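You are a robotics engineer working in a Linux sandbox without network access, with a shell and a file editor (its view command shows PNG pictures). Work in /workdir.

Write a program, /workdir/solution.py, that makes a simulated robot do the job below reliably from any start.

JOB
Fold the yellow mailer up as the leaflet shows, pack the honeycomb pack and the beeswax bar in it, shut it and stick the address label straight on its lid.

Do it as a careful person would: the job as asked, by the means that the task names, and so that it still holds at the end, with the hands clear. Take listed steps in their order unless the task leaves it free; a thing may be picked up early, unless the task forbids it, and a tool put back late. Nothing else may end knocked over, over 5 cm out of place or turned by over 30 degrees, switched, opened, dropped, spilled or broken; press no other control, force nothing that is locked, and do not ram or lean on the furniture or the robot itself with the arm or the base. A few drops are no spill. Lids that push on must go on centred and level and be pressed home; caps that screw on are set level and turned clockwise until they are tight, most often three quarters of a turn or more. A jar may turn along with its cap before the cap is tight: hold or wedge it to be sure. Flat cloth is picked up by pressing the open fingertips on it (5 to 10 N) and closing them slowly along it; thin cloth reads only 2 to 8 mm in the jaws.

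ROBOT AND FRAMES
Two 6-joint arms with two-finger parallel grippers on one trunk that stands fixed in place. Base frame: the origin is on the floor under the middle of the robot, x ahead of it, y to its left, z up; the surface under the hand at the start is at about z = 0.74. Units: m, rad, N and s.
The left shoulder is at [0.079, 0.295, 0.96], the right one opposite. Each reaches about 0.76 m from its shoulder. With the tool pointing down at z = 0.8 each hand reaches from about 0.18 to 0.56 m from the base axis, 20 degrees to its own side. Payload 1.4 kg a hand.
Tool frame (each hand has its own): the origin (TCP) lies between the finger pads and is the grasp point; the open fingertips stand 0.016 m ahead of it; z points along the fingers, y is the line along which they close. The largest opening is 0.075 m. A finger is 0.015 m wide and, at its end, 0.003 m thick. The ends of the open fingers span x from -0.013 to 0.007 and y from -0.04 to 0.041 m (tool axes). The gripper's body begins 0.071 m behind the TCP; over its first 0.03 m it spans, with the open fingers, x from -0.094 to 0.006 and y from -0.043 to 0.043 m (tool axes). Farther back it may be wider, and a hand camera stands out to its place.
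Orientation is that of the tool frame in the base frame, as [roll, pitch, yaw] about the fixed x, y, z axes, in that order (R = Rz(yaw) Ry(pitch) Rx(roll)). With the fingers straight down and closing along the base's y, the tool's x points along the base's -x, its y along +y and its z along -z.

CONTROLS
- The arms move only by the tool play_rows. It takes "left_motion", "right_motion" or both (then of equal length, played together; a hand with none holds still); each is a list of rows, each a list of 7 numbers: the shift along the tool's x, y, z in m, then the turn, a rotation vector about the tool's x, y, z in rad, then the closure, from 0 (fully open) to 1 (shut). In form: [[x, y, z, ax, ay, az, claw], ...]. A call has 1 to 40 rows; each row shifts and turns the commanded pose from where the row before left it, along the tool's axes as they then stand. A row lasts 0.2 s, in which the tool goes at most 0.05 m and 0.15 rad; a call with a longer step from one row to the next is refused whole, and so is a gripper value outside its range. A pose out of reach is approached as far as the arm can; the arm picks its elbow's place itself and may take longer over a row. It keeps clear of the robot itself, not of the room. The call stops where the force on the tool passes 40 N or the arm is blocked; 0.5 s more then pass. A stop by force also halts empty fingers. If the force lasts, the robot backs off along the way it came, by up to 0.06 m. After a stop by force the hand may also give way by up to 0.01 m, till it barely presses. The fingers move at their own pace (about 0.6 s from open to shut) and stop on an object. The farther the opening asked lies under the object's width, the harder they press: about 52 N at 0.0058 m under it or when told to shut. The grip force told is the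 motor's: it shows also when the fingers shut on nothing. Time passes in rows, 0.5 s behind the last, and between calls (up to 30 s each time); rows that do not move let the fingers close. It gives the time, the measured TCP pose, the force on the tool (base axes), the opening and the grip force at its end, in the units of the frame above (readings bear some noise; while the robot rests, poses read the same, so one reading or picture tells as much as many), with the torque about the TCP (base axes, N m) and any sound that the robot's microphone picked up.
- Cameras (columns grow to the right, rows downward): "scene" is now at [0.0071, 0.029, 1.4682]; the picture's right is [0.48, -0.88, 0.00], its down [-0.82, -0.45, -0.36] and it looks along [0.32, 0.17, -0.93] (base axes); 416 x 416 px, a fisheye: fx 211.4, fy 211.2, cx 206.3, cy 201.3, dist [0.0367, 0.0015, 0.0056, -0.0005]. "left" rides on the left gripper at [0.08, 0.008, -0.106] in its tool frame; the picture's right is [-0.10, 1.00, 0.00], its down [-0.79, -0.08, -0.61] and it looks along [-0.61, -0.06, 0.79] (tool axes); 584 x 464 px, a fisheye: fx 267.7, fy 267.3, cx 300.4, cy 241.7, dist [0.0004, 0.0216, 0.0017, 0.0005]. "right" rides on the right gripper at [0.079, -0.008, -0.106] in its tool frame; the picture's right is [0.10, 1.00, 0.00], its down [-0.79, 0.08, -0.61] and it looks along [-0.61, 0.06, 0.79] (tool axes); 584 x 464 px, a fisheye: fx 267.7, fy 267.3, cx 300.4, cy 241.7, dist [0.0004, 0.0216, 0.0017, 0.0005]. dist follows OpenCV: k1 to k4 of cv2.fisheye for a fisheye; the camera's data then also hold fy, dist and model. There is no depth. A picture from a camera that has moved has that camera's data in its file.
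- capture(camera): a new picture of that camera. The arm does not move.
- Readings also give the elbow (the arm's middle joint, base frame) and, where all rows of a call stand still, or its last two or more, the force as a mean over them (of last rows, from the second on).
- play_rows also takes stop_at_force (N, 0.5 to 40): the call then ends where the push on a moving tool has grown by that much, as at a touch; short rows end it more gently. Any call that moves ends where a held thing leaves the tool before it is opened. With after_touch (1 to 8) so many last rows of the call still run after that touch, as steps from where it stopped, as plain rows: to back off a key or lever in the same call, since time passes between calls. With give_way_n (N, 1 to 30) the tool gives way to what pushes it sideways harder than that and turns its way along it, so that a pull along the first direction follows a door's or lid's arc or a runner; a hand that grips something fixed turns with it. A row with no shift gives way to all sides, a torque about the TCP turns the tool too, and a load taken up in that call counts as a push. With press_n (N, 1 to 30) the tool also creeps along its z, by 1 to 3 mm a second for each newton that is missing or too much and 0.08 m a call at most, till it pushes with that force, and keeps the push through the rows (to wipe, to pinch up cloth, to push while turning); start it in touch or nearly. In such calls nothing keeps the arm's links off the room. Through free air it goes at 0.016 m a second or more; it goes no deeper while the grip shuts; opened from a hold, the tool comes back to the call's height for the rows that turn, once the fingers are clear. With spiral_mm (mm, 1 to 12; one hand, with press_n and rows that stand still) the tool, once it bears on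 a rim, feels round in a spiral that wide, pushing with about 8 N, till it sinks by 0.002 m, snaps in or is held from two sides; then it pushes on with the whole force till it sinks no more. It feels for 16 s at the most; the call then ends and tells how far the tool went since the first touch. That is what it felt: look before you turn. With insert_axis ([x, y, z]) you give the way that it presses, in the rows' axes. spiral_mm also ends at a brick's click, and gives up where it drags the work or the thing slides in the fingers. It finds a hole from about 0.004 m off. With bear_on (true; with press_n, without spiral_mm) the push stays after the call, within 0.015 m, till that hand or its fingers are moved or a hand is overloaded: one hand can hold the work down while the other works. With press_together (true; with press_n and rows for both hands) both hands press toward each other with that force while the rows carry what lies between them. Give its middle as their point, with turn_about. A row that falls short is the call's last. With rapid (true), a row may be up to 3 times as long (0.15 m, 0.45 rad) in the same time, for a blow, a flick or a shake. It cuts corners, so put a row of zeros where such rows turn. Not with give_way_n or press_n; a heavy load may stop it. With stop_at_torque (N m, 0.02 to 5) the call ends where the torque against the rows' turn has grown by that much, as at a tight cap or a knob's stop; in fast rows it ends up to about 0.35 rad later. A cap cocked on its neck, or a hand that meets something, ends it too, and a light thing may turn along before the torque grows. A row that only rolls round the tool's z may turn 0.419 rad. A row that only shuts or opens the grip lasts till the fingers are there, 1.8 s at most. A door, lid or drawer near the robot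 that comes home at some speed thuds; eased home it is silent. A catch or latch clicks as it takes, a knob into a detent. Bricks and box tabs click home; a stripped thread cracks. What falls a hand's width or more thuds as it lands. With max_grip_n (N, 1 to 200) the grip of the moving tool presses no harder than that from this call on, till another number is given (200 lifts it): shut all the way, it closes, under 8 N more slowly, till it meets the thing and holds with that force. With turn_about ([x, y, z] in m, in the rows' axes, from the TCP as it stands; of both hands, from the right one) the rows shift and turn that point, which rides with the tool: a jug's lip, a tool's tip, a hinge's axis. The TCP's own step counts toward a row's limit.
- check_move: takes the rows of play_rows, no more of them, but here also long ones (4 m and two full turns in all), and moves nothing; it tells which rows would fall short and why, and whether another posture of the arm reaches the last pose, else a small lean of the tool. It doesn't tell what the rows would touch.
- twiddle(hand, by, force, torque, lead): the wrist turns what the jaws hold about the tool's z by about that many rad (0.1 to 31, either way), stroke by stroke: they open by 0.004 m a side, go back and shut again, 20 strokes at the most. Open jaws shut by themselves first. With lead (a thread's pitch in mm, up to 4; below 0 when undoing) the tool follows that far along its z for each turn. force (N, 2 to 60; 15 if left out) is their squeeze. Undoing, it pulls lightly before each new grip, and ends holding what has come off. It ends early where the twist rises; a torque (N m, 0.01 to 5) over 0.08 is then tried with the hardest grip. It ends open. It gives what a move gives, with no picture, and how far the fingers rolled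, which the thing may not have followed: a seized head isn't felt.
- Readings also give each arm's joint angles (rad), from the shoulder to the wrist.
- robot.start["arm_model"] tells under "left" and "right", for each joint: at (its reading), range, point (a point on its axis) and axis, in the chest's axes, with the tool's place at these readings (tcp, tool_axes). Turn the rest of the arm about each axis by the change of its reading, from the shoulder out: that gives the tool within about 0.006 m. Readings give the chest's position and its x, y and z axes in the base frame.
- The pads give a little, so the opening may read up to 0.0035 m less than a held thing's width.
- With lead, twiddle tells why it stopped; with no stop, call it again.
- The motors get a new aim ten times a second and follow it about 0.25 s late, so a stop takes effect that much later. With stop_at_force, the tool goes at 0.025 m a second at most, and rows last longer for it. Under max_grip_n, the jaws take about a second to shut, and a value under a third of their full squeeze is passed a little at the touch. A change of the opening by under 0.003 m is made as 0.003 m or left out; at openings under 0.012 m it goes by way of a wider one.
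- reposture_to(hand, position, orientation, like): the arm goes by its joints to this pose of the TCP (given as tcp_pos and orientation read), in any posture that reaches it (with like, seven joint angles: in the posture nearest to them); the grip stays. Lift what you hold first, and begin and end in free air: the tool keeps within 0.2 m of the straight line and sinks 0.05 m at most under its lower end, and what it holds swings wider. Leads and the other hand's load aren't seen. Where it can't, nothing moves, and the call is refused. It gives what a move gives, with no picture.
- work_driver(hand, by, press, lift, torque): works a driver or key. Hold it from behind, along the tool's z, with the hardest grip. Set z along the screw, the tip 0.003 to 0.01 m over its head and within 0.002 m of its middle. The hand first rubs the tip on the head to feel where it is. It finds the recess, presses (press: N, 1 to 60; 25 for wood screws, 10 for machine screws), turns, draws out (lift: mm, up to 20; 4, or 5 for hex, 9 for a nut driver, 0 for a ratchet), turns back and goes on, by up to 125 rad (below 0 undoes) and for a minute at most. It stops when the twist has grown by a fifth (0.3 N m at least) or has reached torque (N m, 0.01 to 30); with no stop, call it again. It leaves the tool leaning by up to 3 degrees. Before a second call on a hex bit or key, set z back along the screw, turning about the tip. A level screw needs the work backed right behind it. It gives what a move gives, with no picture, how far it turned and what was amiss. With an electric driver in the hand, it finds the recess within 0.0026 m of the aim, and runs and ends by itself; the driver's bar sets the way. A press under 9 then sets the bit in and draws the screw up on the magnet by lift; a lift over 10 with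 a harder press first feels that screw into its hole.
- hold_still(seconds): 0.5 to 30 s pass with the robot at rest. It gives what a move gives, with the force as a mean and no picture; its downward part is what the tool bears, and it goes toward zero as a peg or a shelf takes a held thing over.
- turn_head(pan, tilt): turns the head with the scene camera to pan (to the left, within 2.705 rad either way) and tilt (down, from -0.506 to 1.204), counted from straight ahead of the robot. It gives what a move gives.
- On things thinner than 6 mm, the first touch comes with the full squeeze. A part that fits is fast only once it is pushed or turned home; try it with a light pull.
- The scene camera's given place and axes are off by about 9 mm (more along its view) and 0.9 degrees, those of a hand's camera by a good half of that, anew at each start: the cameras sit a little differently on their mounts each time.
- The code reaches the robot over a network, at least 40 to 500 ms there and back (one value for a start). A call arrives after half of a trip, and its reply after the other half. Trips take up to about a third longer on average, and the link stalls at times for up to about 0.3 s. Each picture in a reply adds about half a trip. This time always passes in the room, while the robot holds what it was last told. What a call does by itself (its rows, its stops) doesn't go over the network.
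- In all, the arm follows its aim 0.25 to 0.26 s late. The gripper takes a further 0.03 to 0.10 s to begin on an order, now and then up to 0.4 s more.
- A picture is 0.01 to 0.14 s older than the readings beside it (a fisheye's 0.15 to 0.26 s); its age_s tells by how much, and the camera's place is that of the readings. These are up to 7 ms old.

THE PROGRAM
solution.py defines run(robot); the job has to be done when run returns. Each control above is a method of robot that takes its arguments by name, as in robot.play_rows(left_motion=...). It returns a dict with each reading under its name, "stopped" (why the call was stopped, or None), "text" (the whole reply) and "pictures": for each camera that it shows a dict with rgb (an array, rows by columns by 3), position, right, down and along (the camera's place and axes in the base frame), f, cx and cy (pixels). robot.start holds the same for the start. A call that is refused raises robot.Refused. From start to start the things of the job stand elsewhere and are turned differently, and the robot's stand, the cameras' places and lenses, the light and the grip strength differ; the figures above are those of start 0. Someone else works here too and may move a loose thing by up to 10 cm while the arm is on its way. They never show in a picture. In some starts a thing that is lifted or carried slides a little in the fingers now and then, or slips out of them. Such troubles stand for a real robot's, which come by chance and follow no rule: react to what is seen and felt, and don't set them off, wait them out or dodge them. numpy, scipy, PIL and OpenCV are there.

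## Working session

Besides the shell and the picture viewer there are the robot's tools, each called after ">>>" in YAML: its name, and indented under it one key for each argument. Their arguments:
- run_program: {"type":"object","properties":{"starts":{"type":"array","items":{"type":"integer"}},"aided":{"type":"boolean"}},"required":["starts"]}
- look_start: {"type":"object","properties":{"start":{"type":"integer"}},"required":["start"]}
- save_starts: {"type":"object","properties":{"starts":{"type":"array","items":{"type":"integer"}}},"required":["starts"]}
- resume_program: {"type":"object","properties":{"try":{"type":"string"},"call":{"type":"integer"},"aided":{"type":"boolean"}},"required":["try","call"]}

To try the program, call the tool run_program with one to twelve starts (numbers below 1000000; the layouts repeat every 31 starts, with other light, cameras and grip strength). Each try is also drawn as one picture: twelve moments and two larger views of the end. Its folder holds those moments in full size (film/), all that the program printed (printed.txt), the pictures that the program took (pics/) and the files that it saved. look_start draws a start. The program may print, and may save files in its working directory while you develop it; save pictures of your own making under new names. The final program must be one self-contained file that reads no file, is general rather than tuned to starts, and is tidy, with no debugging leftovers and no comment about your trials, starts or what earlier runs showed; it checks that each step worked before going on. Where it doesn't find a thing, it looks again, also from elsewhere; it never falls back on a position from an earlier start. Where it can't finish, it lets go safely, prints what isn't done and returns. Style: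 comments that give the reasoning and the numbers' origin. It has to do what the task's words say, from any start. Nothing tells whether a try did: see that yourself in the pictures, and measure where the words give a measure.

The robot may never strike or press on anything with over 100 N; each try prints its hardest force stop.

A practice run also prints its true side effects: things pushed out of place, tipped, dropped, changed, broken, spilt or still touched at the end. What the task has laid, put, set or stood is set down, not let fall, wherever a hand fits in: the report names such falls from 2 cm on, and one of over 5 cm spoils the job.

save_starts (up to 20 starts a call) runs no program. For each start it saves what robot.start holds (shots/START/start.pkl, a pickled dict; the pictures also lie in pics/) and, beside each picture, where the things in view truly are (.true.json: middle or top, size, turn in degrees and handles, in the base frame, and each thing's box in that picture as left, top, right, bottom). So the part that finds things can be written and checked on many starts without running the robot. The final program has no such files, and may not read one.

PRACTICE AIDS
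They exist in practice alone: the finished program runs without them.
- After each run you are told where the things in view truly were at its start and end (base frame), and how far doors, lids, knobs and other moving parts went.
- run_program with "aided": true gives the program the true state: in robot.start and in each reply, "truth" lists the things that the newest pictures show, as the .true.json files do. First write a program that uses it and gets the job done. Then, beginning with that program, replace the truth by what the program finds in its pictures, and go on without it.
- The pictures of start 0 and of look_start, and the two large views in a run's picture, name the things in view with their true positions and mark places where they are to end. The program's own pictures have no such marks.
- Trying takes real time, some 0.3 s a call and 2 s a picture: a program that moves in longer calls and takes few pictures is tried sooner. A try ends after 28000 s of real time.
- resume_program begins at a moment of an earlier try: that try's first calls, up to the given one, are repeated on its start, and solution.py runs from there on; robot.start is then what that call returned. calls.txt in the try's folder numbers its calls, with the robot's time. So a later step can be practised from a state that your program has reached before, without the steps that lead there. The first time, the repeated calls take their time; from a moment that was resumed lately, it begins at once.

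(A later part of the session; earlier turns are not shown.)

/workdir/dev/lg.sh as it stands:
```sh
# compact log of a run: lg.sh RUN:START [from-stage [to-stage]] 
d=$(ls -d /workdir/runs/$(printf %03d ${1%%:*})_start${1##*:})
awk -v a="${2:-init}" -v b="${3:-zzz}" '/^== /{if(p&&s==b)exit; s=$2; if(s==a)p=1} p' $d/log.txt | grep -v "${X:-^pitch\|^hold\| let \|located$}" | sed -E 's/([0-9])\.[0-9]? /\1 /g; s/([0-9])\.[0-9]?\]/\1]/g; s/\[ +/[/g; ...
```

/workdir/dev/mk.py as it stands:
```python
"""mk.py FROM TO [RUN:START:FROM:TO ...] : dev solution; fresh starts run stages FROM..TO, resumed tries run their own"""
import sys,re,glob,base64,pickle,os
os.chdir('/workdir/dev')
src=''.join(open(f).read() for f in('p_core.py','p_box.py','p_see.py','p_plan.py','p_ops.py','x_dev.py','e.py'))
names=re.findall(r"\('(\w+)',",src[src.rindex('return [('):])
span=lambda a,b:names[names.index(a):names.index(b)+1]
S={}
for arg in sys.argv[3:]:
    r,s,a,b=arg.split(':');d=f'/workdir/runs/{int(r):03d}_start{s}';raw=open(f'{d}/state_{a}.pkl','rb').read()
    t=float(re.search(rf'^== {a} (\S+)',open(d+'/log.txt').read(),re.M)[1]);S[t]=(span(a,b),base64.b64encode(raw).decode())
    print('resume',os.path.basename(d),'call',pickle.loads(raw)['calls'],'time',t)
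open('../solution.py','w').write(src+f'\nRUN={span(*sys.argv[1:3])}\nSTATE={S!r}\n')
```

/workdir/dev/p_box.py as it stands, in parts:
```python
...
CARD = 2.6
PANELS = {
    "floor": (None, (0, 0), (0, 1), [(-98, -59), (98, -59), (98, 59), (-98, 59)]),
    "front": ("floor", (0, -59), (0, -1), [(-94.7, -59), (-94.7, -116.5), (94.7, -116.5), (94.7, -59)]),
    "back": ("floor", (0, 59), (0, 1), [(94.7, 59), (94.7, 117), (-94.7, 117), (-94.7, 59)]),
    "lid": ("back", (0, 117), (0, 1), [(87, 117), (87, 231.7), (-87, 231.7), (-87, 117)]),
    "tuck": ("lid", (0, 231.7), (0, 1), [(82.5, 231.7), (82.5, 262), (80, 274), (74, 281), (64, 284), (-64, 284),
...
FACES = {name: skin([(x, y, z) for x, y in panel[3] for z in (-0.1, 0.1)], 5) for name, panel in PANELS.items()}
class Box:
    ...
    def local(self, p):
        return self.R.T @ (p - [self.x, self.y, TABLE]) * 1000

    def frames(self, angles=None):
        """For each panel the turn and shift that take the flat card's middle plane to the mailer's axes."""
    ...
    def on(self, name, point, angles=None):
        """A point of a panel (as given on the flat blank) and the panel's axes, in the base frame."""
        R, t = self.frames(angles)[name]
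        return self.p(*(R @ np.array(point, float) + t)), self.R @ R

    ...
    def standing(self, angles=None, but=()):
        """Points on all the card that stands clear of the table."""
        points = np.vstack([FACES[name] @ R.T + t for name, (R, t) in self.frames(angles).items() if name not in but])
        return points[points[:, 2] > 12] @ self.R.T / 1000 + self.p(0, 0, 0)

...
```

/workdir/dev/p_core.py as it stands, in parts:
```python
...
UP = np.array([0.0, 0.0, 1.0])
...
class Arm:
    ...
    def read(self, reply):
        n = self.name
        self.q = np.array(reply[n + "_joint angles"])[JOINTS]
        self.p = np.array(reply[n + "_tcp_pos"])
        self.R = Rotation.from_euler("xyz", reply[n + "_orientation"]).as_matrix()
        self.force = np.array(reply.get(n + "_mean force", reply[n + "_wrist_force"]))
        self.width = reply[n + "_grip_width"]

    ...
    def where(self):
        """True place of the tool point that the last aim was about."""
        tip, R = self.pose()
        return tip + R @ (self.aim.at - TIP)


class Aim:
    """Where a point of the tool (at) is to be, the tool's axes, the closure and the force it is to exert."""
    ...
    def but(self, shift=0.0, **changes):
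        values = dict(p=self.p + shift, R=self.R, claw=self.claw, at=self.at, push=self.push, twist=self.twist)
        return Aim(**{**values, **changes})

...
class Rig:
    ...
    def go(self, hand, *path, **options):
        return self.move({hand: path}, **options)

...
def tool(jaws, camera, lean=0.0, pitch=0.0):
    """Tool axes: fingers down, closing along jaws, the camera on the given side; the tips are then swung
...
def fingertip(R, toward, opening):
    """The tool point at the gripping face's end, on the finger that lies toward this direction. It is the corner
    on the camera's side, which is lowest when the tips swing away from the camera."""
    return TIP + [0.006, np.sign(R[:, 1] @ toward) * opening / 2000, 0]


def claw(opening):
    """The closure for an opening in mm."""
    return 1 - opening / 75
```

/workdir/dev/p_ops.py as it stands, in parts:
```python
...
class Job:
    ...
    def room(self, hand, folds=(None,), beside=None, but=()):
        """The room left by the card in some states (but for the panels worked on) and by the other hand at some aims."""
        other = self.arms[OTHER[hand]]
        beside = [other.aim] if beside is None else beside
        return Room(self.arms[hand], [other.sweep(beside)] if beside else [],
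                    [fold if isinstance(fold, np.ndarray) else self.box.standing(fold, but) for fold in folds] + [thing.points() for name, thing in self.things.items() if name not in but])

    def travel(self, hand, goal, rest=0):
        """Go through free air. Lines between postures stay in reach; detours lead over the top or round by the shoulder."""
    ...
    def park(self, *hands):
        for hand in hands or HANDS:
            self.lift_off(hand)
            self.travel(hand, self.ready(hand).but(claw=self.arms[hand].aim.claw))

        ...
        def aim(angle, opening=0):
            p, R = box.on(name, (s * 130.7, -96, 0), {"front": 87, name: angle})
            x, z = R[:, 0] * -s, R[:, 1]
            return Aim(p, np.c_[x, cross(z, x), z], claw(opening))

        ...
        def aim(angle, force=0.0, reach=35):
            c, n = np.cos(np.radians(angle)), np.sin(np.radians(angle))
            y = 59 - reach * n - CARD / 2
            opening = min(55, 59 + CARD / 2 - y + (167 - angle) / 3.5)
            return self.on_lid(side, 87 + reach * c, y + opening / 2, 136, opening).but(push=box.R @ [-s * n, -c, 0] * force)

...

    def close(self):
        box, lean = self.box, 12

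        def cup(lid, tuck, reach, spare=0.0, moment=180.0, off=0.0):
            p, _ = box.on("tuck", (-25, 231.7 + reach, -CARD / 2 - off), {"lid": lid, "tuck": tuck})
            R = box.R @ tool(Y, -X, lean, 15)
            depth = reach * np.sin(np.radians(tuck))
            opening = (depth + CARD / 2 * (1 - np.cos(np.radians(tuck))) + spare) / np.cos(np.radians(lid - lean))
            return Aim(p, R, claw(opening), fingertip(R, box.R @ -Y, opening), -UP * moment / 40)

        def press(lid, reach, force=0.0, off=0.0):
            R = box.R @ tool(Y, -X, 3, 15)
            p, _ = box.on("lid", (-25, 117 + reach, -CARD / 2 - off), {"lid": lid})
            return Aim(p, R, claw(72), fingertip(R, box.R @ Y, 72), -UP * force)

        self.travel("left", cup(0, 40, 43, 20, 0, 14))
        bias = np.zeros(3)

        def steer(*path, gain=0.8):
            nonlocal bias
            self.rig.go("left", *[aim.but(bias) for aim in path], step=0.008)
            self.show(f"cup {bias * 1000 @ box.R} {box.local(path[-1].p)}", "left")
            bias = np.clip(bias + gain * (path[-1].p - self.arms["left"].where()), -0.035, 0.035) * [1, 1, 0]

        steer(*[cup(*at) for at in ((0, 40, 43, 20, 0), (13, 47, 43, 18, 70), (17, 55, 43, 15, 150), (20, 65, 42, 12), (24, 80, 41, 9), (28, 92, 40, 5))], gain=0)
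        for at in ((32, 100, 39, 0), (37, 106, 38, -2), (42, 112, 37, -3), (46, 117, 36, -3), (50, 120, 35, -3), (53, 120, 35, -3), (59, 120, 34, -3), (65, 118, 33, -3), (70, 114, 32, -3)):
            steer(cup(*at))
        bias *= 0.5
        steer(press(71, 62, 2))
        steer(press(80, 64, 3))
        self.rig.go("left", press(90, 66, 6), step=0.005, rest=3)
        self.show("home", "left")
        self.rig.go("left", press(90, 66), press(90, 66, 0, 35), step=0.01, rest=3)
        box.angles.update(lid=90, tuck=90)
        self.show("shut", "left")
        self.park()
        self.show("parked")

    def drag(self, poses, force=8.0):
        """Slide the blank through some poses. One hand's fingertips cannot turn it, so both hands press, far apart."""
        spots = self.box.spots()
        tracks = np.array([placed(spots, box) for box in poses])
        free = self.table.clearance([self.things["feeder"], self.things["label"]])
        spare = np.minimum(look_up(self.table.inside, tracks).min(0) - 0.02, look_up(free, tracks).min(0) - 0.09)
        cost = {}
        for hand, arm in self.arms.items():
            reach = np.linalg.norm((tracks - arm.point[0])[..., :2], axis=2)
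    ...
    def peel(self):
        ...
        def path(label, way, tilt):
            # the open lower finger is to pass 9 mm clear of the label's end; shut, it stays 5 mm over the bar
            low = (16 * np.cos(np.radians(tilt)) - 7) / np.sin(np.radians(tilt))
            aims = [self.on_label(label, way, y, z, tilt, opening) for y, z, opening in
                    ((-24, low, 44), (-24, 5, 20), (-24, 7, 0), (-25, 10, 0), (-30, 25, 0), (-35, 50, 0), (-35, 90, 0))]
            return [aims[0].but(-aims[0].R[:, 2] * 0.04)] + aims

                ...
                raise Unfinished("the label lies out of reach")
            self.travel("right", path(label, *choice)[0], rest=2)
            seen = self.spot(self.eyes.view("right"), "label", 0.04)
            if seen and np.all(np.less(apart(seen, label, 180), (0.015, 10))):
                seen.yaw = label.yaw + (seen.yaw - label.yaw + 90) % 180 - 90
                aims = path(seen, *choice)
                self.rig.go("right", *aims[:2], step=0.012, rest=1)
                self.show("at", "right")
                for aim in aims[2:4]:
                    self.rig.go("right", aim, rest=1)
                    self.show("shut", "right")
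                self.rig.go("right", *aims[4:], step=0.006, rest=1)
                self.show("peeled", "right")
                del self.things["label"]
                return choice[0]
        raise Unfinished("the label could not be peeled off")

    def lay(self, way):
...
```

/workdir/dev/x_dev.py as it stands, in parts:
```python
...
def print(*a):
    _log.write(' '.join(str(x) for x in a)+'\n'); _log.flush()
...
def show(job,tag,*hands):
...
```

```bash
cd /workdir/dev; W=200 ./lg.sh 50:5 lc tuck | tail -90
```

```text
156 ear r:[62 -46 40] lag[0 -0 1] F[-5 2 2] w2 g60 M(-6,-2,0) Rfe=155
== rc 469 214 542
 look (405,-5,-93) err(4.6,1.8,-0.6) found0.65 moved(-6,-2,0) Lt0/10
162 touch r:[225 -6 1] lag[1 0 3] F[-0 -0 1] M(-5,-2,1)
163 pushed r:[215 -6 1] lag[-1 0 1] F[9 -1 0] w30 g5 M(-5,-2,1)
164 cracked r:[194 -6 51] lag[-0 0 -2] F[2 4 -0] w30 g1 M(-5,-2,1) Ro=3 Rt=33 Ri=16
== raise 480 221 553
 look (405,-5,-93) err(5.2,1.4,-0.4) found0.78 moved(-5,-2,1) Lt0/10 Rt0/11
172 pinched r:[96 91 38] lag[1 -1 1] F[0 0 1] w2 g60 M(-5,-2,0)
173 up r:[95 67 47] lag[0 -2 -1] F[-1 1 6] w2 g60 M(-5,-2,0) back=29
176 pinched l:[-95 68 48] lag[-0 -1 -1] F[0 1 1] w2 g60 M(-6,-2,0)
180 up l:[-94 42 46] lag[0 -2 -2] F[0 0 7] w2 g60 M(-5,-2,0) back=58
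183 pinched r:[95 45 51] lag[1 0 2] F[1 -3 1] w1 g60 M(-5,-2,1)
187 up r:[96 22 35] lag[1 -1 0] F[-0 -3 10] w1 g60 M(-5,-1,1) back=88
188 bear r:[94 21 34] lag[-0 -2 -0] F[3 -4 13] w2 g60 M(-5,-1,1) Rbe=92
== lr 522 244 597
 look (405,-5,-92) err(4.1,1.5,-0.9) found0.77 moved(-5,-1,1) Lt0/10 Rt0/11
190 beside l:[-227 -15 6] lag[-0 -1 -0] F[-0 0 3] w0 g46 M(-4,-1,1)
191 (178, 47) l:[-183 -11 43] lag[-5 2 -3] F[-3 1 -2] w0 g46 M(-3,-1,1) Lo=7 Lt=34 Li=18
192 (78, 78) l:[-75 -12 83] lag[2 1 5] F[-1 -2 4] M(-3,-1,1) Lo=84 Lt=41 Li=15
193 (73, 15) l:[-70 -8 19] lag[2 5 4] F[1 -0 3] w26 g1 M(-2,-1,1) Lo=90 Lt=99 Li=56
194 shut l:[-91 -7 17] lag[2 6 7] F[2 -3 17] w8 g60 M(-0,0,1) Lt=69 Li=111
195 eased l:[-91 -7 16] lag[3 6 6] F[0 -3 13] w9 g11 M(-0,0,1) Lt=78 Li=102
 >> heard: click, click
196 wiped l:[-92 -1 6] lag[1 12 2] F[1 -4 9] w9 g6 M(-0,0,1) Lt=82 Li=98
198 open l:[-81 -12 5] lag[0 1 -1] F[1 2 -2] M(-0,-1,2) Rbe=94
201 pressed l:[-95 -21 55] lag[-3 -7 -5] F[0 0 13] w0 g41 M(-0,-1,2)
202 off l:[-92 -13 73] lag[-0 0 -1] F[0 0 -2] w0 g40 M(-0,-1,2)
== shift 552 259 635
 look (405,-9,-91) err(2.2,1.8,-0.3) found0.55 moved(-0,-1,2) Lt96/82 Rt0/11
205 pinched l:[-94 -14 34] lag[0 -0 0] F[0 -0 1] w8 g60 M(-3,-1,0) front=88
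209 carried l:[-88 -10 35] lag[5 3 1] F[2 3 0] w8 g60 M(2,3,1) tilt1
210 bear l:[-88 -14 32] lag[5 -0 -1] F[-0 4 10] w8 g60 M(1,3,0)
== rr 565 268 654
 look (403,9,-90) err(5.9,0.6,0.1) found0.60 moved(1,3,0) Rt0/11
212 beside r:[228 -14 8] lag[1 -0 1] F[0 -0 1] w0 g46 M(-6,-0,-0)
213 (178, 47) r:[184 -8 47] lag[6 5 0] F[3 0 -1] w0 g45 M(-7,0,1) Ro=2 Rt=44 Ri=15
214 (78, 78) r:[78 -11 82] lag[0 2 4] F[2 -2 3] M(-7,0,1) Ro=69 Rt=65 Ri=13
215 (73, 15) r:[72 -7 20] lag[-1 6 5] F[-0 0 4] w26 g1 M(-8,0,1) Ro=90 Rt=99 Ri=56
216 shut r:[94 -7 15] lag[-0 6 5] F[0 -1 7] w8 g60 M(-8,0,1) Rbe=90 Rt=70 Ri=110
217 eased r:[93 -7 15] lag[-0 6 5] F[1 -3 7] w9 g10 M(-8,0,1) Rt=72 Ri=108
 >> heard: click, click
218 wiped r:[94 -2 6] lag[0 11 2] F[1 -5 9] w9 g6 M(-8,0,1) Rt=82 Ri=98
220 open r:[84 -11 7] lag[2 2 0] F[-0 1 -2] M(-7,-1,0)
223 pressed r:[98 -20 57] lag[6 -6 -3] F[0 0 14] w0 g42 M(-7,-1,0)
224 off r:[93 -13 74] lag[1 0 -0] F[-0 0 -1] w0 g42 M(-7,-1,0)
== go 595 283 696
 look (402,10,-89) err(9.1,1.2,-0.4) found0.40 moved(-7,-1,0) Rt95/82
225 carried l:[-87 -17 32] lag[16 -0 -1] F[5 1 11] w8 g60 M(7,-2,1) tilt2
== pack 606 289 707
 look (384,76,-90) err(7.5,3.3,-0.8) found0.93 moved(-6,-6,-0) Rt94/82
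tight left pack 0.78
grip ((40, -1), (40, -1))
 spot left bar (469,327,-1) score0.83 found0.68 err(0.6,-5.6,-1.2)
232 taken l:[-260 77 6] lag[-0 -0 -0] F[-0 -0 0] w29 g24 M(-7,-3,1)
234 over l:[39 2 80] lag[-2 -1 -1] F[-2 -2 0] w29 g22 M(-7,-4,1)
236 down l:[42 3 9] lag[0 -0 -0] F[0 -0 1] w29 g24 M(-7,-4,1)
tight left pack 0.72
grip ((40, 1), (40, -1))
 spot left pack (328,325,130) score0.90 found0.59 err(3.7,-7.1,-0.5)
241 taken l:[-254 -64 5] lag[0 -0 -1] F[0 -0 0] w56 g24 M(-7,-3,1)
243 over l:[-31 0 79] lag[-1 -3 -2] F[-3 -2 -0] w56 g24 M(-7,-4,1)
245 down l:[-30 2 9] lag[-0 -1 -0] F[0 0 1] w56 g24 M(-7,-4,1)
== rw 655 310 750
 look (384,76,-90) err(7.9,3.3,-0.7) found0.72 moved(-7,-4,1) Rt94/82
250 pinched l:[-54 59 158] lag[0 0 -1] F[-0 3 0] w2 g60 M(-8,-3,1)
 MOVED pack [0.386, 0.104, 0.756] 179 -> [0.39, 0.103, 0.757] 178 0
253 wing r:[116 63 135] lag[1 -1 -0] F[0 6 -1] l:[-54 62 159] lag[0 3 -1] F[-1 2 -0] w2 g60 M(-7,-0,-0) Rw=38
254 wing r:[82 51 140] lag[-1 1 4] F[3 0 0] l:[-53 60 159] lag[1 1 -0] F[-1 -5 -1] w2 g60 M(-8,-1,-0) tilt1 Rw=93
255 wing r:[62 57 139] lag[1 6 3] F[4 -4 0] l:[-54 56 158] lag[0 -2 -1] F[-2 1 -1] w2 g60 M(-9,-4,1) Rw=144
256 wing r:[57 55 137] lag[3 0 1] F[3 -4 0] w10 g1 l:[-56 59 158] lag[-1 0 -1] F[-0 -1 0] w2 g60 M(-10,-1,1) Rw=162
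257 held r:[56 55 137] lag[3 0 1] F[3 -3 1] w10 g1 M(-10,-1,1)
258 wing r:[82 55 135] lag[0 1 -0] F[0 -2 -0] l:[-56 59 158] lag[-1 0 -1] F[-0 0 0] w2 g60 M(-10,-1,1) Rw=95
259 wing r:[140 56 135] lag[1 1 -0] F[-0 4 -0] l:[-56 60 158] lag[-1 1 -1] F[0 0 0] w2 g60 M(-10,-1,1)
== lw 687 325 788
 look (386,78,-90) err(5.5,3.0,-0.7) found0.93 moved(-10,-1,1) Rt95/82
264 pinched r:[56 58 162] lag[1 -0 2] F[0 0 2] w2 g60 M(-6,-3,1)
267 wing l:[-115 64 134] lag[0 -0 -1] F[-2 6 -1] r:[55 62 163] lag[0 3 3] F[0 1 1] w2 g60 M(-6,-1,1) Lw=39
268 wing l:[-82 50 136] lag[1 0 0] F[-3 2 0] r:[53 59 163] lag[-1 0 3] F[2 0 -0] w2 g60 M(-6,-1,1) Lw=99
269 wing l:[-61 58 136] lag[-1 6 0] F[-2 4 -0] r:[54 57 162] lag[-0 -1 2] F[2 -1 1] w2 g60 M(-6,-1,1) back=90 Lw=148
270 wing l:[-56 55 135] lag[-2 0 -0] F[-2 2 1] w10 g2 r:[56 59 162] lag[1 0 2] F[2 -4 -0] w2 g60 M(-6,-0,0) Lw=166
271 held l:[-56 56 135] lag[-2 0 -1] F[-2 1 1] w10 g1 M(-6,-0,0)
272 wing l:[-83 54 135] lag[-1 0 -0] F[0 -1 0] r:[56 60 162] lag[1 1 2] F[1 -2 -0] w2 g60 M(-6,-0,0) Lw=102
273 wing l:[-140 54 136] lag[-1 -0 0] F[2 -4 0] r:[56 60 162] lag[1 1 2] F[0 -3 0] w2 g60 M(-6,-0,0) Lw=96
== tuck 713 340 821
 look (389,78,-91) err(4.8,3.6,-0.6) found0.92 moved(-6,-0,0) Rt95/82
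277 hold r:[100 -27 56] lag[6 -2 -4] F[1 -0 9] w0 g43 M(-4,-4,0) front=89
tuck to 78
280 pinched l:[-45 59 204] lag[-0 0 -0] F[-0 -0 -0] w2 g60 M(-5,-4,1)
281 tuck l:[-46 29 180] lag[-1 0 0] F[-4 -0 5] w2 g60 M(-5,-3,0) tuck=79
```

```bash
cd /workdir/dev; python3 - <<'EOF'
import re
s=open('p_ops.py').read()
a=s.index('    def close(self):'); b=s.index('    def drag(self')
s=s[:a]+'''    def close(self):
        """A fingertip on the tuck flap's outside sticks there by friction, so its place sets both creases. The flap's end
        passes inside the front wall if it is folded by over 103 degrees when the lid is at 63; 122 leaves 10 mm to spare."""
        box, arm, reach = self.box, self.arms["left"], 36

        def lead(lid, tuck, load=1.0, off=0.0, opening=75, lean=15, place=None):
            x, pitch = place or best
            angles, R = {"lid": lid, "tuck": tuck}, box.R @ tool(Y, -X, lean, pitch)
            p = box.on("tuck", (x, 231.7 + reach, -CARD / 2 - off), angles)[0]
            # both creases yield at about 160 N mm, so the force points along the lid toward its hinge
            push = -box.on("lid", (0, 117, 0), angles)[1][:, 1] * load * 160 / (reach * np.sin(np.radians(tuck)))
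            return Aim(p, R, claw(opening), fingertip(R, box.R @ -Y, opening), push)

        def press(lid, radius, force=0.0, off=0.0, lean=3):
            R = box.R @ tool(Y, -X, lean, best[1])
            p = box.on("lid", (best[0], 117 + radius, -CARD / 2 - off), {"lid": lid})[0]
            return Aim(p, R, claw(72), fingertip(R, box.R @ Y, 72), -UP * force)

        lid, tuck = box.angles["lid"], box.angles["tuck"]
        best = self.room("left", but=PANELS).best(itertools.product((-5, -15, -25, -35), (15, 25)),
                                                  lambda place: [lead(*at, place=place) for at in ((lid, tuck, 0, 14), (40, 110), (70, 116))])
        print("close", best)
        self.travel("left", lead(lid, tuck, 0, 14))
        bias = np.zeros(3)

        def steer(*path, gain=0.7):
            nonlocal bias
            self.rig.go("left", *[aim.but(bias) for aim in path], step=0.008)
            self.show(f"cup {bias * 1000 @ box.R} {box.local(path[-1].p)}", "left")
            bias = np.clip(bias + gain * (path[-1].p - arm.where()), -0.02, 0.02) * [1, 1, 0]

        steer(lead(lid, tuck, 0), lead(lid, tuck, 0.15, -1),
              *[lead(max(at[0], lid), *at[1:]) for at in ((13, 50, 0.5), (18, 62, 0.8), (23, 78), (29, 92)) if at[1] > tuck], gain=0.4)
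        for at in ((36, 105), (43, 116), (48, 122), (50, 122), (56, 122), (62, 122), (67, 120), (71, 116)):
            steer(lead(max(at[0], lid), at[1], opening=min(75, 135 - at[0])))
        # the flap springs against the wall's inside, and the other finger takes the lid over
        bias *= 0.3
        steer(lead(71, 100, 0.2, 3, 68, 13), gain=0)
        steer(press(75, 57, 2, 0, 10), press(82, 62, 3), gain=0)
        self.rig.go("left", press(90, 66, 8), step=0.005, rest=15)
        self.show("home", "left")
        self.rig.go("left", press(90, 66), press(90, 66, 0, 35), step=0.01, rest=3)
        box.angles.update(lid=90, tuck=90)
        self.show("shut", "left")
        self.park()
        self.show("parked")

'''+s[b:]
s=s.replace('''                    ((-24, low, 44), (-24, 5, 20), (-24, 7, 0), (-25, 10, 0), (-30, 25, 0), (-35, 50, 0), (-35, 90, 0))]''',
'''                    ((-24, low, 44), (-23, 8, 22), (-20, 14, 12), (-20, 14, 0), (-23, 28, 0), (-30, 50, 0), (-30, 90, 0))]''')
s=s.replace('''                for aim in aims[2:4]:
                    self.rig.go("right", aim, rest=1)
                    self.show("shut", "right")
                self.rig.go("right", *aims[4:], step=0.006, rest=1)
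''','''                for aim in aims[2:4]:
                    self.rig.go("right", aim, rest=1)
                    self.show("shut", "right")
                self.rig.go("right", aims[4], rest=4, max_grip_n=7)
                self.show("shut", "right")
                self.rig.go("right", aims[4], rest=2, max_grip_n=200)
                self.show("hard", "right")
                self.rig.go("right", *aims[5:], step=0.006, rest=1)
''')
open('p_ops.py','w').write(s)
s=open('p_box.py').read()
s=s.replace("points = np.vstack([FACES[name] @ R.T + t for name, (R, t) in self.frames(angles).items() if name not in but])","points = np.vstack([FACES[name] @ R.T + t for name, (R, t) in self.frames(angles).items() if name == \"floor\" or name not in but])")
open('p_box.py','w').write(s)
EOF
python3 mk.py init look 50:5:close:look
```

```text
resume 050_start5 call 351 time 739.8
```

>>> resume_program:
  try: "050_start5"
  call: 351
  aided: true

```text
start 5: the program ran to its end; ended at 859 s after 56 calls; force stops 0; side effects: hp label is still touched; picture: runs/053_start5/film.png
truly, at the start (base frame, m): yellow mailer middle [0.462, 0.065, 0.741], turned 159.0 degrees; honeycomb pack middle [0.324, 0.332, 0.753], turned 130.0 degrees; yellow mailer inside top [0.46, 0.061, 0.743], turned 159.0 degrees; beeswax bar middle [0.475, 0.266, 0.75], turned 71.0 degrees; address label middle [0.432, -0.396, 0.815], turned -102.0 degrees; yellow mailer right lid wing middle [0.298, -0.06, 0.741], turned to 0.0 degrees (shut 90.0, open 0.0); yellow mailer lid middle [0.399, -0.098, 0.741], turned to -0.0 degrees (shut 90.0, open 0.0); yellow mailer tuck flap middle [0.37, -0.175, 0.741], turned to -0.0 degrees (shut 90.0, open 0.0); yellow mailer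 right back ear middle [0.318, 0.027, 0.741], turned to 0.0 degrees (shut 90.0, open 0.0); yellow mailer back wall middle [0.43, -0.017, 0.741], turned to -0.0 degrees (shut 90.0, open 0.0); yellow mailer left lid wing middle [0.5, -0.138, 0.741], turned to 0.0 degrees (shut 90.0, open 0.0); yellow mailer right outer wall middle [0.343, 0.111, 0.741], turned to -0.0 degrees (shut 90.0, open 0.0); yellow mailer right wall top middle [0.312, 0.122, 0.741], turned to 0.0 degrees (shut 90.0, open 0.0); yellow mailer left back ear middle [0.544, -0.059, 0.741], turned to 0.0 degrees (shut 90.0, open 0.0); yellow mailer right inner wall middle [0.283, 0.134, 0.741], turned to 0.0 degrees (shut 90.0, open 0.0); yellow mailer left outer wall middle [0.581, 0.019, 0.741], turned to -0.0 degrees (shut 90.0, open 0.0)
truly, at the end (base frame, m): yellow mailer middle [0.47, 0.27, 0.741], turned -58.0 degrees; address label middle [0.218, -0.516, 0.944], turned 140.0 degrees; yellow mailer left wall top middle [0.42, 0.351, 0.8], turned to 83.1 degrees (shut 90.0, open 0.0); yellow mailer left outer wall middle [0.418, 0.354, 0.771], turned to 89.6 degrees (shut 90.0, open 0.0); yellow mailer left inner wall middle [0.422, 0.348, 0.772], turned to 96.1 degrees (shut 90.0, open 0.0); yellow mailer left lid wing middle [0.425, 0.342, 0.776], turned to 95.5 degrees (shut 90.0, open 0.0); label feeder middle [0.474, -0.404, 0.777], turned -102.0 degrees; yellow mailer left back ear middle [0.447, 0.368, 0.769], turned to 89.5 degrees (shut 90.0, open 0.0); yellow mailer lid middle [0.47, 0.27, 0.797], turned to 91.2 degrees (shut 90.0, open 0.0); suction nozzle middle [0.4, 0.816, 0.765], turned -90.0 degrees; yellow mailer front wall middle [0.419, 0.239, 0.77], turned to 89.3 degrees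 (shut 90.0, open 0.0); yellow mailer tuck flap middle [0.422, 0.241, 0.769], turned to 88.4 degrees (shut 90.0, open 0.0); yellow mailer back wall middle [0.52, 0.301, 0.771], turned to 91.1 degrees (shut 90.0, open 0.0)
truly, parts that move: yellow mailer right lid wing turns from 90 (shut) to 0 (open) degrees: 0 at the start, 0 to 94.3 on the way, 93.3 at the end; yellow mailer lid turns from 90 (shut) to 0 (open) degrees: -0 at the start, -0.9 to 91.2 on the way, 91.2 at the end; yellow mailer tuck flap turns from 90 (shut) to 0 (open) degrees: -0 at the start, -0 to 123.4 on the way, 88.4 at the end; yellow mailer right back ear turns from 90 (shut) to 0 (open) degrees: 0 at the start, 0 to 0 on the way, 0 at the end; yellow mailer back wall turns from 90 (shut) to 0 (open) degrees: -0 at the start, -0 to 91.3 on the way, 91.1 at the end; yellow mailer left lid wing turns from 90 (shut) to 0 (open) degrees: 0 at the start, 0 to 96.1 on the way, 95.5 at the end; yellow mailer right outer wall turns from 90 (shut) to 0 (open) degrees: -0 at the start, -0 to 89.6 on the way, 89.6 at the end; yellow mailer right wall top turns from 90 (shut) to 0 (open) degrees: 0 at the start, 0 to 82.4 on the way, 82.4 at the end
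```

```bash
cd /workdir/dev; W=230 ./lg.sh 53:5 close
```

```text
== close 739 351 0
 look (389,78,-91) err(3.4,2.8,-0.8) found0.72 moved(-5,-4,1) Lt92/83 Rt95/82
close (-5, 25)
1 cup [0 0 0] [-5 -28 142] l:[-7 -23 140] lag[-2 4 -1] F[0 1 5] M(-3,-3,1) lid=28 tuck=97
2 cup [0 -1 0] [-5 -32 124] l:[-7 -31 123] lag[-3 2 -1] F[0 1 4] M(-3,-3,1) lid=36 tuck=105
3 cup [2 -2 0] [-5 -33 110] l:[-7 -34 109] lag[-4 1 -0] F[-1 -1 6] M(-3,-3,1) lid=43 tuck=114
4 cup [3 -1 0] [-5 -33 100] l:[-5 -30 101] lag[-4 5 1] F[-1 -2 3] M(-3,-2,1) lid=41 tuck=123
5 cup [4 -4 0] [-5 -35 97] l:[-3 -30 98] lag[-2 8 1] F[0 0 2] M(-3,-2,1) lid=39
6 cup [3 -7 0] [-5 -38 87] l:[-2 -25 90] lag[-0 20 3] F[1 2 0] M(-3,-2,1) lid=18 tuck=66
7 cup [1 -16 0] [-5 -41 77] l:[-2 -31 82] lag[1 26 5] F[2 5 0] M(-3,-2,1) lid=22 tuck=67
8 cup [-0 -20 0] [-5 -43 68] l:[-1 -30 76] lag[4 33 8] F[0 4 1] M(-3,-2,1) lid=29 tuck=65
9 cup [-3 -20 0] [-5 -46 60] l:[-1 -29 73] lag[7 37 12] F[0 2 2] w64 g1 M(-3,-3,1) lid=33
10 cup [-1 -6 0] [-5 -59 61] l:[-1 -36 70] lag[5 28 9] F[-2 -0 5] w68 g5 M(-3,-5,1) tuck=70
11 cup [-1 -6 0] [-5 -2 69] l:[-1 30 89] lag[5 38 20] F[-4 -2 18] w71 g7 M(-3,-5,1) lid=30 tuck=74
12 home l:[-4 29 81] lag[1 36 20] F[-6 -5 30] w71 g8 M(-3,-5,1) back=88 lid=34
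 MOVED pack [0.389, 0.106, 0.756] 179 -> [0.352, 0.108, 0.756] -174 0
 MOVED bar [0.394, 0.035, 0.753] -180 -> [0.365, 0.038, 0.753] -174 0
13 shut l:[-5 5 98] lag[-0 12 2] F[-0 1 -0] w70 g2 M(-4,-39,8) back=91 lid=19 tuck=71
 MOVED pack [0.352, 0.108, 0.756] -174 -> [0.394, 0.262, 0.756] -153 0
 MOVED bar [0.365, 0.038, 0.753] -174 -> [0.427, 0.196, 0.753] -154 0
16 parked M(-163,6,30) back=89 lid=12 tuck=56
== label 773 369 40
 look (402,237,-61) err(15.6,-1.8,-1.3) found0.64 moved(-163,6,30) lid89/12 tuck87/56 Lo80/90 Rt93/82
 spot scene feeder (474,-409,77) score0.64 found1.00 err(0.1,-5.0,-0.5)
 spot scene label (428,-400,78) score0.82 found1.00 err(-3.8,-3.7,0.1)
peel (1, 45)
 spot right label (430,-403,259) score0.86 found0.96 err(-1.7,-7.0,0.5)
20 at r:[549 -292 80] lag[-0 -2 -1] F[-2 -0 1] M(-16,2,1) lid=14
21 shut r:[549 -292 81] lag[-0 -2 -2] F[-1 -1 -2] M(-16,2,1)
22 shut r:[552 -288 89] lag[1 -1 0] F[0 1 -2] M(-16,2,1)
23 shut r:[551 -290 87] lag[-0 -3 -1] F[-1 -1 -0] w0 g11 M(-16,2,1)
24 hard r:[551 -290 88] lag[-0 -3 -1] F[-1 -1 0] w0 g11 M(-16,2,1)
25 peeled r:[547 -295 165] lag[1 -0 -0] F[0 0 -2] w0 g11 M(-16,2,1)
== lay 796 382 62
 MOVED pack [0.391, 0.261, 0.756] -152 -> [0.411, 0.301, 0.756] -145 0
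 MOVED bar [0.425, 0.195, 0.753] -152 -> [0.454, 0.241, 0.753] -146 0
 held [0 66 0 4] found0.00 [434 205 850] ([0.432, 0.204, 0.881], (-65.0), 40)
28 laid r:[22 -24 73] lag[1 0 1] F[0 1 2] w0 g11 M(-45,41,9) back=91 lid=20 tuck=81 Rw=93
 MOVED pack [0.412, 0.301, 0.756] -145 -> [0.459, 0.291, 0.756] -149 0
 MOVED bar [0.454, 0.242, 0.753] -146 -> [0.499, 0.23, 0.753] -150 0
 MOVED bar [0.499, 0.23, 0.753] -150 -> [0.495, 0.226, 0.753] -151 0
30 dab l:[11 21 54] lag[-9 -2 -6] F[-0 0 4] w0 g42 M(-13,77,4) lid=91 tuck=88
32 back r:[22 -61 73] lag[1 -0 -3] F[-2 3 -1] M(-13,77,4)
35 dab l:[6 0 52] lag[-14 -9 -9] F[-1 -1 0] w0 g42 M(-13,77,4)
37 dab l:[6 -12 52] lag[-14 -9 -8] F[0 0 0] w0 g42 M(-13,77,4)
39 dab l:[6 -23 53] lag[-14 -8 -8] F[-0 -0 1] w0 g43 M(-13,77,4)
41 dab l:[6 -35 52] lag[-14 -9 -8] F[0 0 0] w0 g42 M(-13,77,4)
43 dab l:[6 -44 52] lag[-14 -9 -8] F[-0 -0 0] w0 g42 M(-13,77,4)
45 dab l:[11 30 54] lag[-9 -4 -6] F[0 -0 5] w0 g43 M(-13,77,4)
== look 859 406 137
 look (470,270,-58) err(7.7,1.2,-0.3) found0.79 moved(-13,77,4) Lt95/83 Rt96/82
== DONE 859 407 139
```

View /workdir/runs/053_start5/film.png

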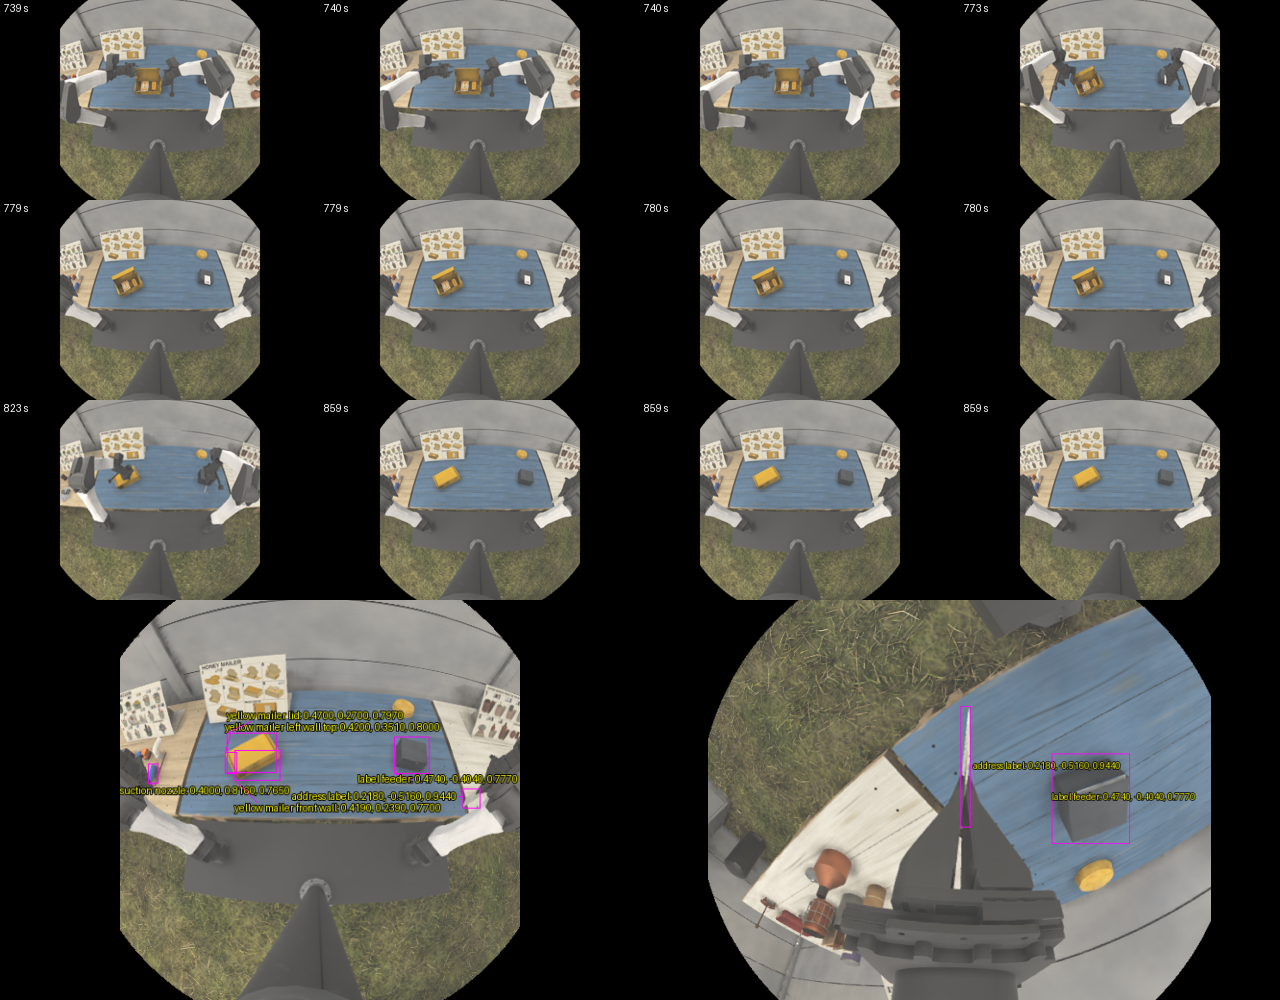

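```bash
cd /workdir/runs/053_start5; ls pics | head -30; ls film; python3 -c "
from PIL import Image
import glob
fs=sorted(glob.glob('pics/*_left.png'))[-1:]+sorted(glob.glob('pics/*_right.png'))[-1:]
print(fs)
im=Image.new('RGB',(584*2,464))
for i,f in enumerate(fs): im.paste(Image.open(f),(584*i,0))
im.save('/workdir/v.png')"
```

```text
402_scene.json
402_scene.png
420_scene.json
420_scene.png
423_scene.json
423_scene.png
424_scene.json
424_scene.png
426_right.json
426_right.png
435_left.json
435_left.png
458_scene.json
458_scene.png
00_739s.png
01_740s.png
02_740s.png
03_773s.png
04_779s.png
05_779s.png
06_780s.png
07_780s.png
08_823s.png
09_859s.png
10_859s.png
11_859s.png
['pics/435_left.png', 'pics/426_right.png']
```

View /workdir/v.png

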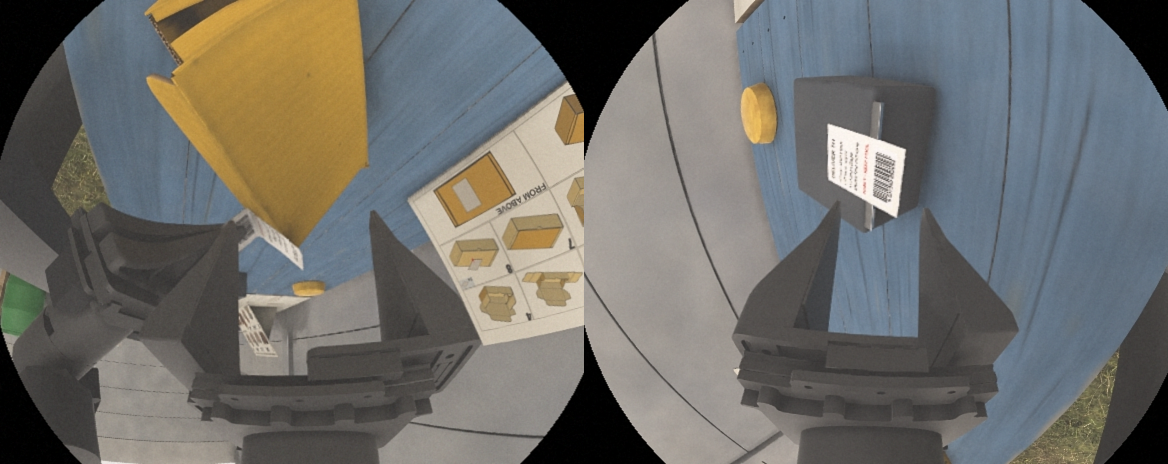

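```bash
cd /workdir/dev
python3 - <<'EOF'
s=open('p_ops.py').read()
a=s.index('        steer(lead(lid, tuck, 0), lead(lid, tuck, 0.15, -1),'); b=s.index('        # the flap springs against')
s=s[:a]+'''        steer(lead(lid, tuck, 0), lead(lid, tuck, 0.15, -1),
              *[lead(max(at[0], lid), *at[1:]) for at in ((13, 50, 0.5), (18, 62, 0.8), (23, 78), (29, 92)) if at[1] > tuck], gain=0.4)
        for at in ((36, 105), (43, 113), (50, 118), (52, 119), (57, 119), (62, 119), (67, 117), (71, 114)):
            steer(lead(max(at[0], lid), at[1], 0.9))
'''+s[b:]
s=s.replace('''        def lead(lid, tuck, load=1.0, off=0.0, opening=75, lean=15, place=None):
            x, pitch = place or best
            angles, R = {"lid": lid, "tuck": tuck}, box.R @ tool(Y, -X, lean, pitch)
''','''        def lead(lid, tuck, load=1.0, off=0.0, place=None):
            x, pitch = place or best
            angles, R = {"lid": lid, "tuck": tuck}, box.R @ tool(Y, -X, 12, pitch)
            # the other finger follows just over the lid, so that the lid cannot spring back if the first one slides
            opening = np.clip((reach * np.sin(np.radians(tuck)) + 2) / np.cos(np.radians(lid - 12)), 43, 68)
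''')
s=s.replace("steer(lead(71, 100, 0.2, 3, 68, 13), gain=0)","steer(lead(71, 100, 0.2, 3), gain=0)")
s=s.replace('''                self.rig.go("right", aims[4], rest=4, max_grip_n=7)
                self.show("shut", "right")
                self.rig.go("right", aims[4], rest=2, max_grip_n=200)
                self.show("hard", "right")
''','''                self.rig.go("right", aims[4], rest=5, max_grip_n=20)
                self.show("shut", "right")
''')
open('p_ops.py','w').write(s)
EOF
python3 mk.py init look 50:5:close:look
```

```text
resume 050_start5 call 351 time 739.8
```

>>> resume_program:
  try: "050_start5"
  call: 351
  aided: true

```text
start 5: the program ran to its end; ended at 793 s after 34 calls; force stops 0; side effects: none; picture: runs/054_start5/film.png
truly, at the start (base frame, m): yellow mailer middle [0.462, 0.065, 0.741], turned 159.0 degrees; honeycomb pack middle [0.324, 0.332, 0.753], turned 130.0 degrees; yellow mailer inside top [0.46, 0.061, 0.743], turned 159.0 degrees; beeswax bar middle [0.475, 0.266, 0.75], turned 71.0 degrees; address label middle [0.432, -0.396, 0.815], turned -102.0 degrees; yellow mailer right lid wing middle [0.298, -0.06, 0.741], turned to 0.0 degrees (shut 90.0, open 0.0); yellow mailer lid middle [0.399, -0.098, 0.741], turned to -0.0 degrees (shut 90.0, open 0.0); yellow mailer tuck flap middle [0.37, -0.175, 0.741], turned to -0.0 degrees (shut 90.0, open 0.0); yellow mailer right back ear middle [0.318, 0.027, 0.741], turned to 0.0 degrees (shut 90.0, open 0.0); yellow mailer back wall middle [0.43, -0.017, 0.741], turned to -0.0 degrees (shut 90.0, open 0.0); yellow mailer left lid wing middle [0.5, -0.138, 0.741], turned to 0.0 degrees (shut 90.0, open 0.0); yellow mailer right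 outer wall middle [0.343, 0.111, 0.741], turned to -0.0 degrees (shut 90.0, open 0.0); yellow mailer right wall top middle [0.312, 0.122, 0.741], turned to 0.0 degrees (shut 90.0, open 0.0); yellow mailer left back ear middle [0.544, -0.059, 0.741], turned to 0.0 degrees (shut 90.0, open 0.0); yellow mailer right inner wall middle [0.283, 0.134, 0.741], turned to 0.0 degrees (shut 90.0, open 0.0); yellow mailer left outer wall middle [0.581, 0.019, 0.741], turned to -0.0 degrees (shut 90.0, open 0.0)
truly, at the end (base frame, m): yellow mailer middle [0.365, 0.383, 0.741], turned -33.0 degrees; honeycomb pack middle [0.345, 0.402, 0.756], turned -124.0 degrees; yellow mailer inside top [0.368, 0.386, 0.743], turned -33.0 degrees; beeswax bar middle [0.409, 0.35, 0.753], turned -126.0 degrees; address label middle [0.432, -0.396, 0.815], turned -102.0 degrees; yellow mailer left lid wing middle [0.306, 0.447, 0.848], turned to 95.6 degrees (shut 90.0, open 0.0); yellow mailer left wall top middle [0.286, 0.435, 0.8], turned to 83.1 degrees (shut 90.0, open 0.0); yellow mailer tuck flap middle [0.363, 0.38, 0.912], turned to 60.8 degrees (shut 90.0, open 0.0); yellow mailer left outer wall middle [0.283, 0.437, 0.771], turned to 89.6 degrees (shut 90.0, open 0.0); yellow mailer lid middle [0.388, 0.417, 0.854], turned to 20.6 degrees (shut 90.0, open 0.0); yellow mailer left inner wall middle [0.289, 0.433, 0.772], turned to 96.1 degrees (shut 90.0, open 0.0); yellow mailer back wall middle [0.398, 0.433, 0.771], turned to 89.0 degrees (shut 90.0, open 0.0); yellow mailer front wall middle [0.333, 0.333, 0.77], turned to 89.6 degrees (shut 90.0, open 0.0); yellow mailer right lid wing middle [0.448, 0.353, 0.848], turned to 93.9 degrees (shut 90.0, open 0.0); label feeder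 middle [0.474, -0.404, 0.777], turned -102.0 degrees; yellow mailer right wall top middle [0.445, 0.331, 0.8], turned to 82.2 degrees (shut 90.0, open 0.0)
truly, parts that move: yellow mailer right lid wing turns from 90 (shut) to 0 (open) degrees: 0 at the start, 0 to 94.3 on the way, 93.9 at the end; yellow mailer lid turns from 90 (shut) to 0 (open) degrees: -0 at the start, -0.9 to 49.9 on the way, 20.6 at the end; yellow mailer tuck flap turns from 90 (shut) to 0 (open) degrees: -0 at the start, -0 to 128.2 on the way, 60.8 at the end; yellow mailer right back ear turns from 90 (shut) to 0 (open) degrees: 0 at the start, 0 to 0 on the way, 0 at the end; yellow mailer back wall turns from 90 (shut) to 0 (open) degrees: -0 at the start, -0 to 91.3 on the way, 89 at the end; yellow mailer left lid wing turns from 90 (shut) to 0 (open) degrees: 0 at the start, 0 to 96.1 on the way, 95.6 at the end; yellow mailer right outer wall turns from 90 (shut) to 0 (open) degrees: -0 at the start, -0 to 89.6 on the way, 89.6 at the end; yellow mailer right wall top turns from 90 (shut) to 0 (open) degrees: 0 at the start, 0 to 82.2 on the way, 82.2 at the end
```

```bash
cd /workdir/dev; W=230 ./lg.sh 54:5 close
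```

```text
== close 739 351 0
 look (389,78,-91) err(3.4,2.8,-0.8) found0.72 moved(-5,-4,1) Lt92/83 Rt95/82
close (-5, 25)
1 cup [0 0 0] [-5 -28 142] l:[-7 -23 141] lag[-2 4 -0] F[-0 -0 5] M(-3,-3,1) lid=27 tuck=95
2 cup [0 -1 0] [-5 -32 124] l:[-7 -32 124] lag[-3 1 -0] F[0 0 4] M(-3,-3,1) lid=36 tuck=104
3 cup [2 -1 0] [-5 -35 110] l:[-7 -36 110] lag[-4 0 0] F[-1 -2 6] w43 g1 M(-3,-3,1) lid=43 tuck=110
4 cup [3 -0 0] [-5 -37 98] l:[-6 -37 98] lag[-5 0 0] F[-1 -2 4] w43 g1 M(-3,-2,1) lid=48 tuck=117
5 cup [5 -0 0] [-5 -38 94] l:[-5 -35 94] lag[-5 3 -0] F[0 -0 3] w43 g2 M(-3,-2,0) lid=50 tuck=122
6 cup [5 -2 0] [-5 -41 85] l:[-3 -34 88] lag[-4 8 2] F[-1 -2 4] w47 g1 M(-3,-2,0) tuck=123
7 cup [4 -7 0] [-5 -42 77] l:[-1 -33 81] lag[-1 16 3] F[-3 -4 5] w50 g2 M(-3,-2,1) tuck=128
8 cup [2 -13 0] [-5 -45 68] l:[-1 -35 74] lag[1 23 6] F[0 0 4] w59 g2 M(-3,-2,1) lid=48 tuck=121
9 cup [-0 -20 0] [-5 -47 60] l:[0 -38 69] lag[5 29 8] F[0 2 3] w67 g1 M(-3,-2,1) lid=45 tuck=111
10 cup [-1 -6 0] [-5 -59 61] l:[-0 -40 68] lag[6 25 7] F[2 4 2] w68 g4 M(-3,-2,1)
11 cup [-1 -6 0] [-5 -2 69] l:[-0 26 87] lag[6 34 17] F[-2 -1 14] w71 g6 M(-3,-2,1) lid=39 tuck=108
12 home l:[-0 27 76] lag[4 34 16] F[-2 0 17] w71 g7 M(-3,-2,0) lid=43 tuck=117
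 MOVED pack [0.392, 0.106, 0.756] 179 -> [0.351, 0.111, 0.756] -175 0
 MOVED bar [0.396, 0.035, 0.753] 179 -> [0.365, 0.041, 0.753] -174 0
13 shut l:[-6 0 95] lag[-1 7 -0] F[-0 1 -1] w70 g2 M(-7,-39,7) lid=29 tuck=110
 MOVED pack [0.351, 0.111, 0.756] -175 -> [0.351, 0.312, 0.757] -110 0
 MOVED bar [0.365, 0.041, 0.753] -174 -> [0.424, 0.28, 0.753] -113 0
16 parked M(-227,-22,71) lid=12 tuck=68
== label 773 369 51
 look (375,302,-20) err(55.0,-85.1,-88.6) found0.08 moved(-227,-22,71) back97/89 lid90/12 tuck90/68
 MOVED pack [0.351, 0.312, 0.756] -110 -> [0.345, 0.402, 0.756] -124 0
 MOVED bar [0.424, 0.28, 0.753] -113 -> [0.409, 0.35, 0.753] -126 0
 look (365,383,-33) err(191.2,-243.2,-58.1) found0.00 moved(-307,-34,58) lid90/21 tuck90/61
 look (365,383,-33) err(191.2,-243.2,-58.1) found0.00 moved(-307,-34,58) lid90/21 tuck90/61
 look (365,383,-33) err(191.2,-243.2,-58.1) found0.00 moved(-307,-34,58) lid90/21 tuck90/61
 look (365,383,-33) err(191.2,-243.2,-58.1) found0.00 moved(-307,-34,58) lid90/21 tuck90/61
FAILED Unfinished('the mailer was lost from sight')
```

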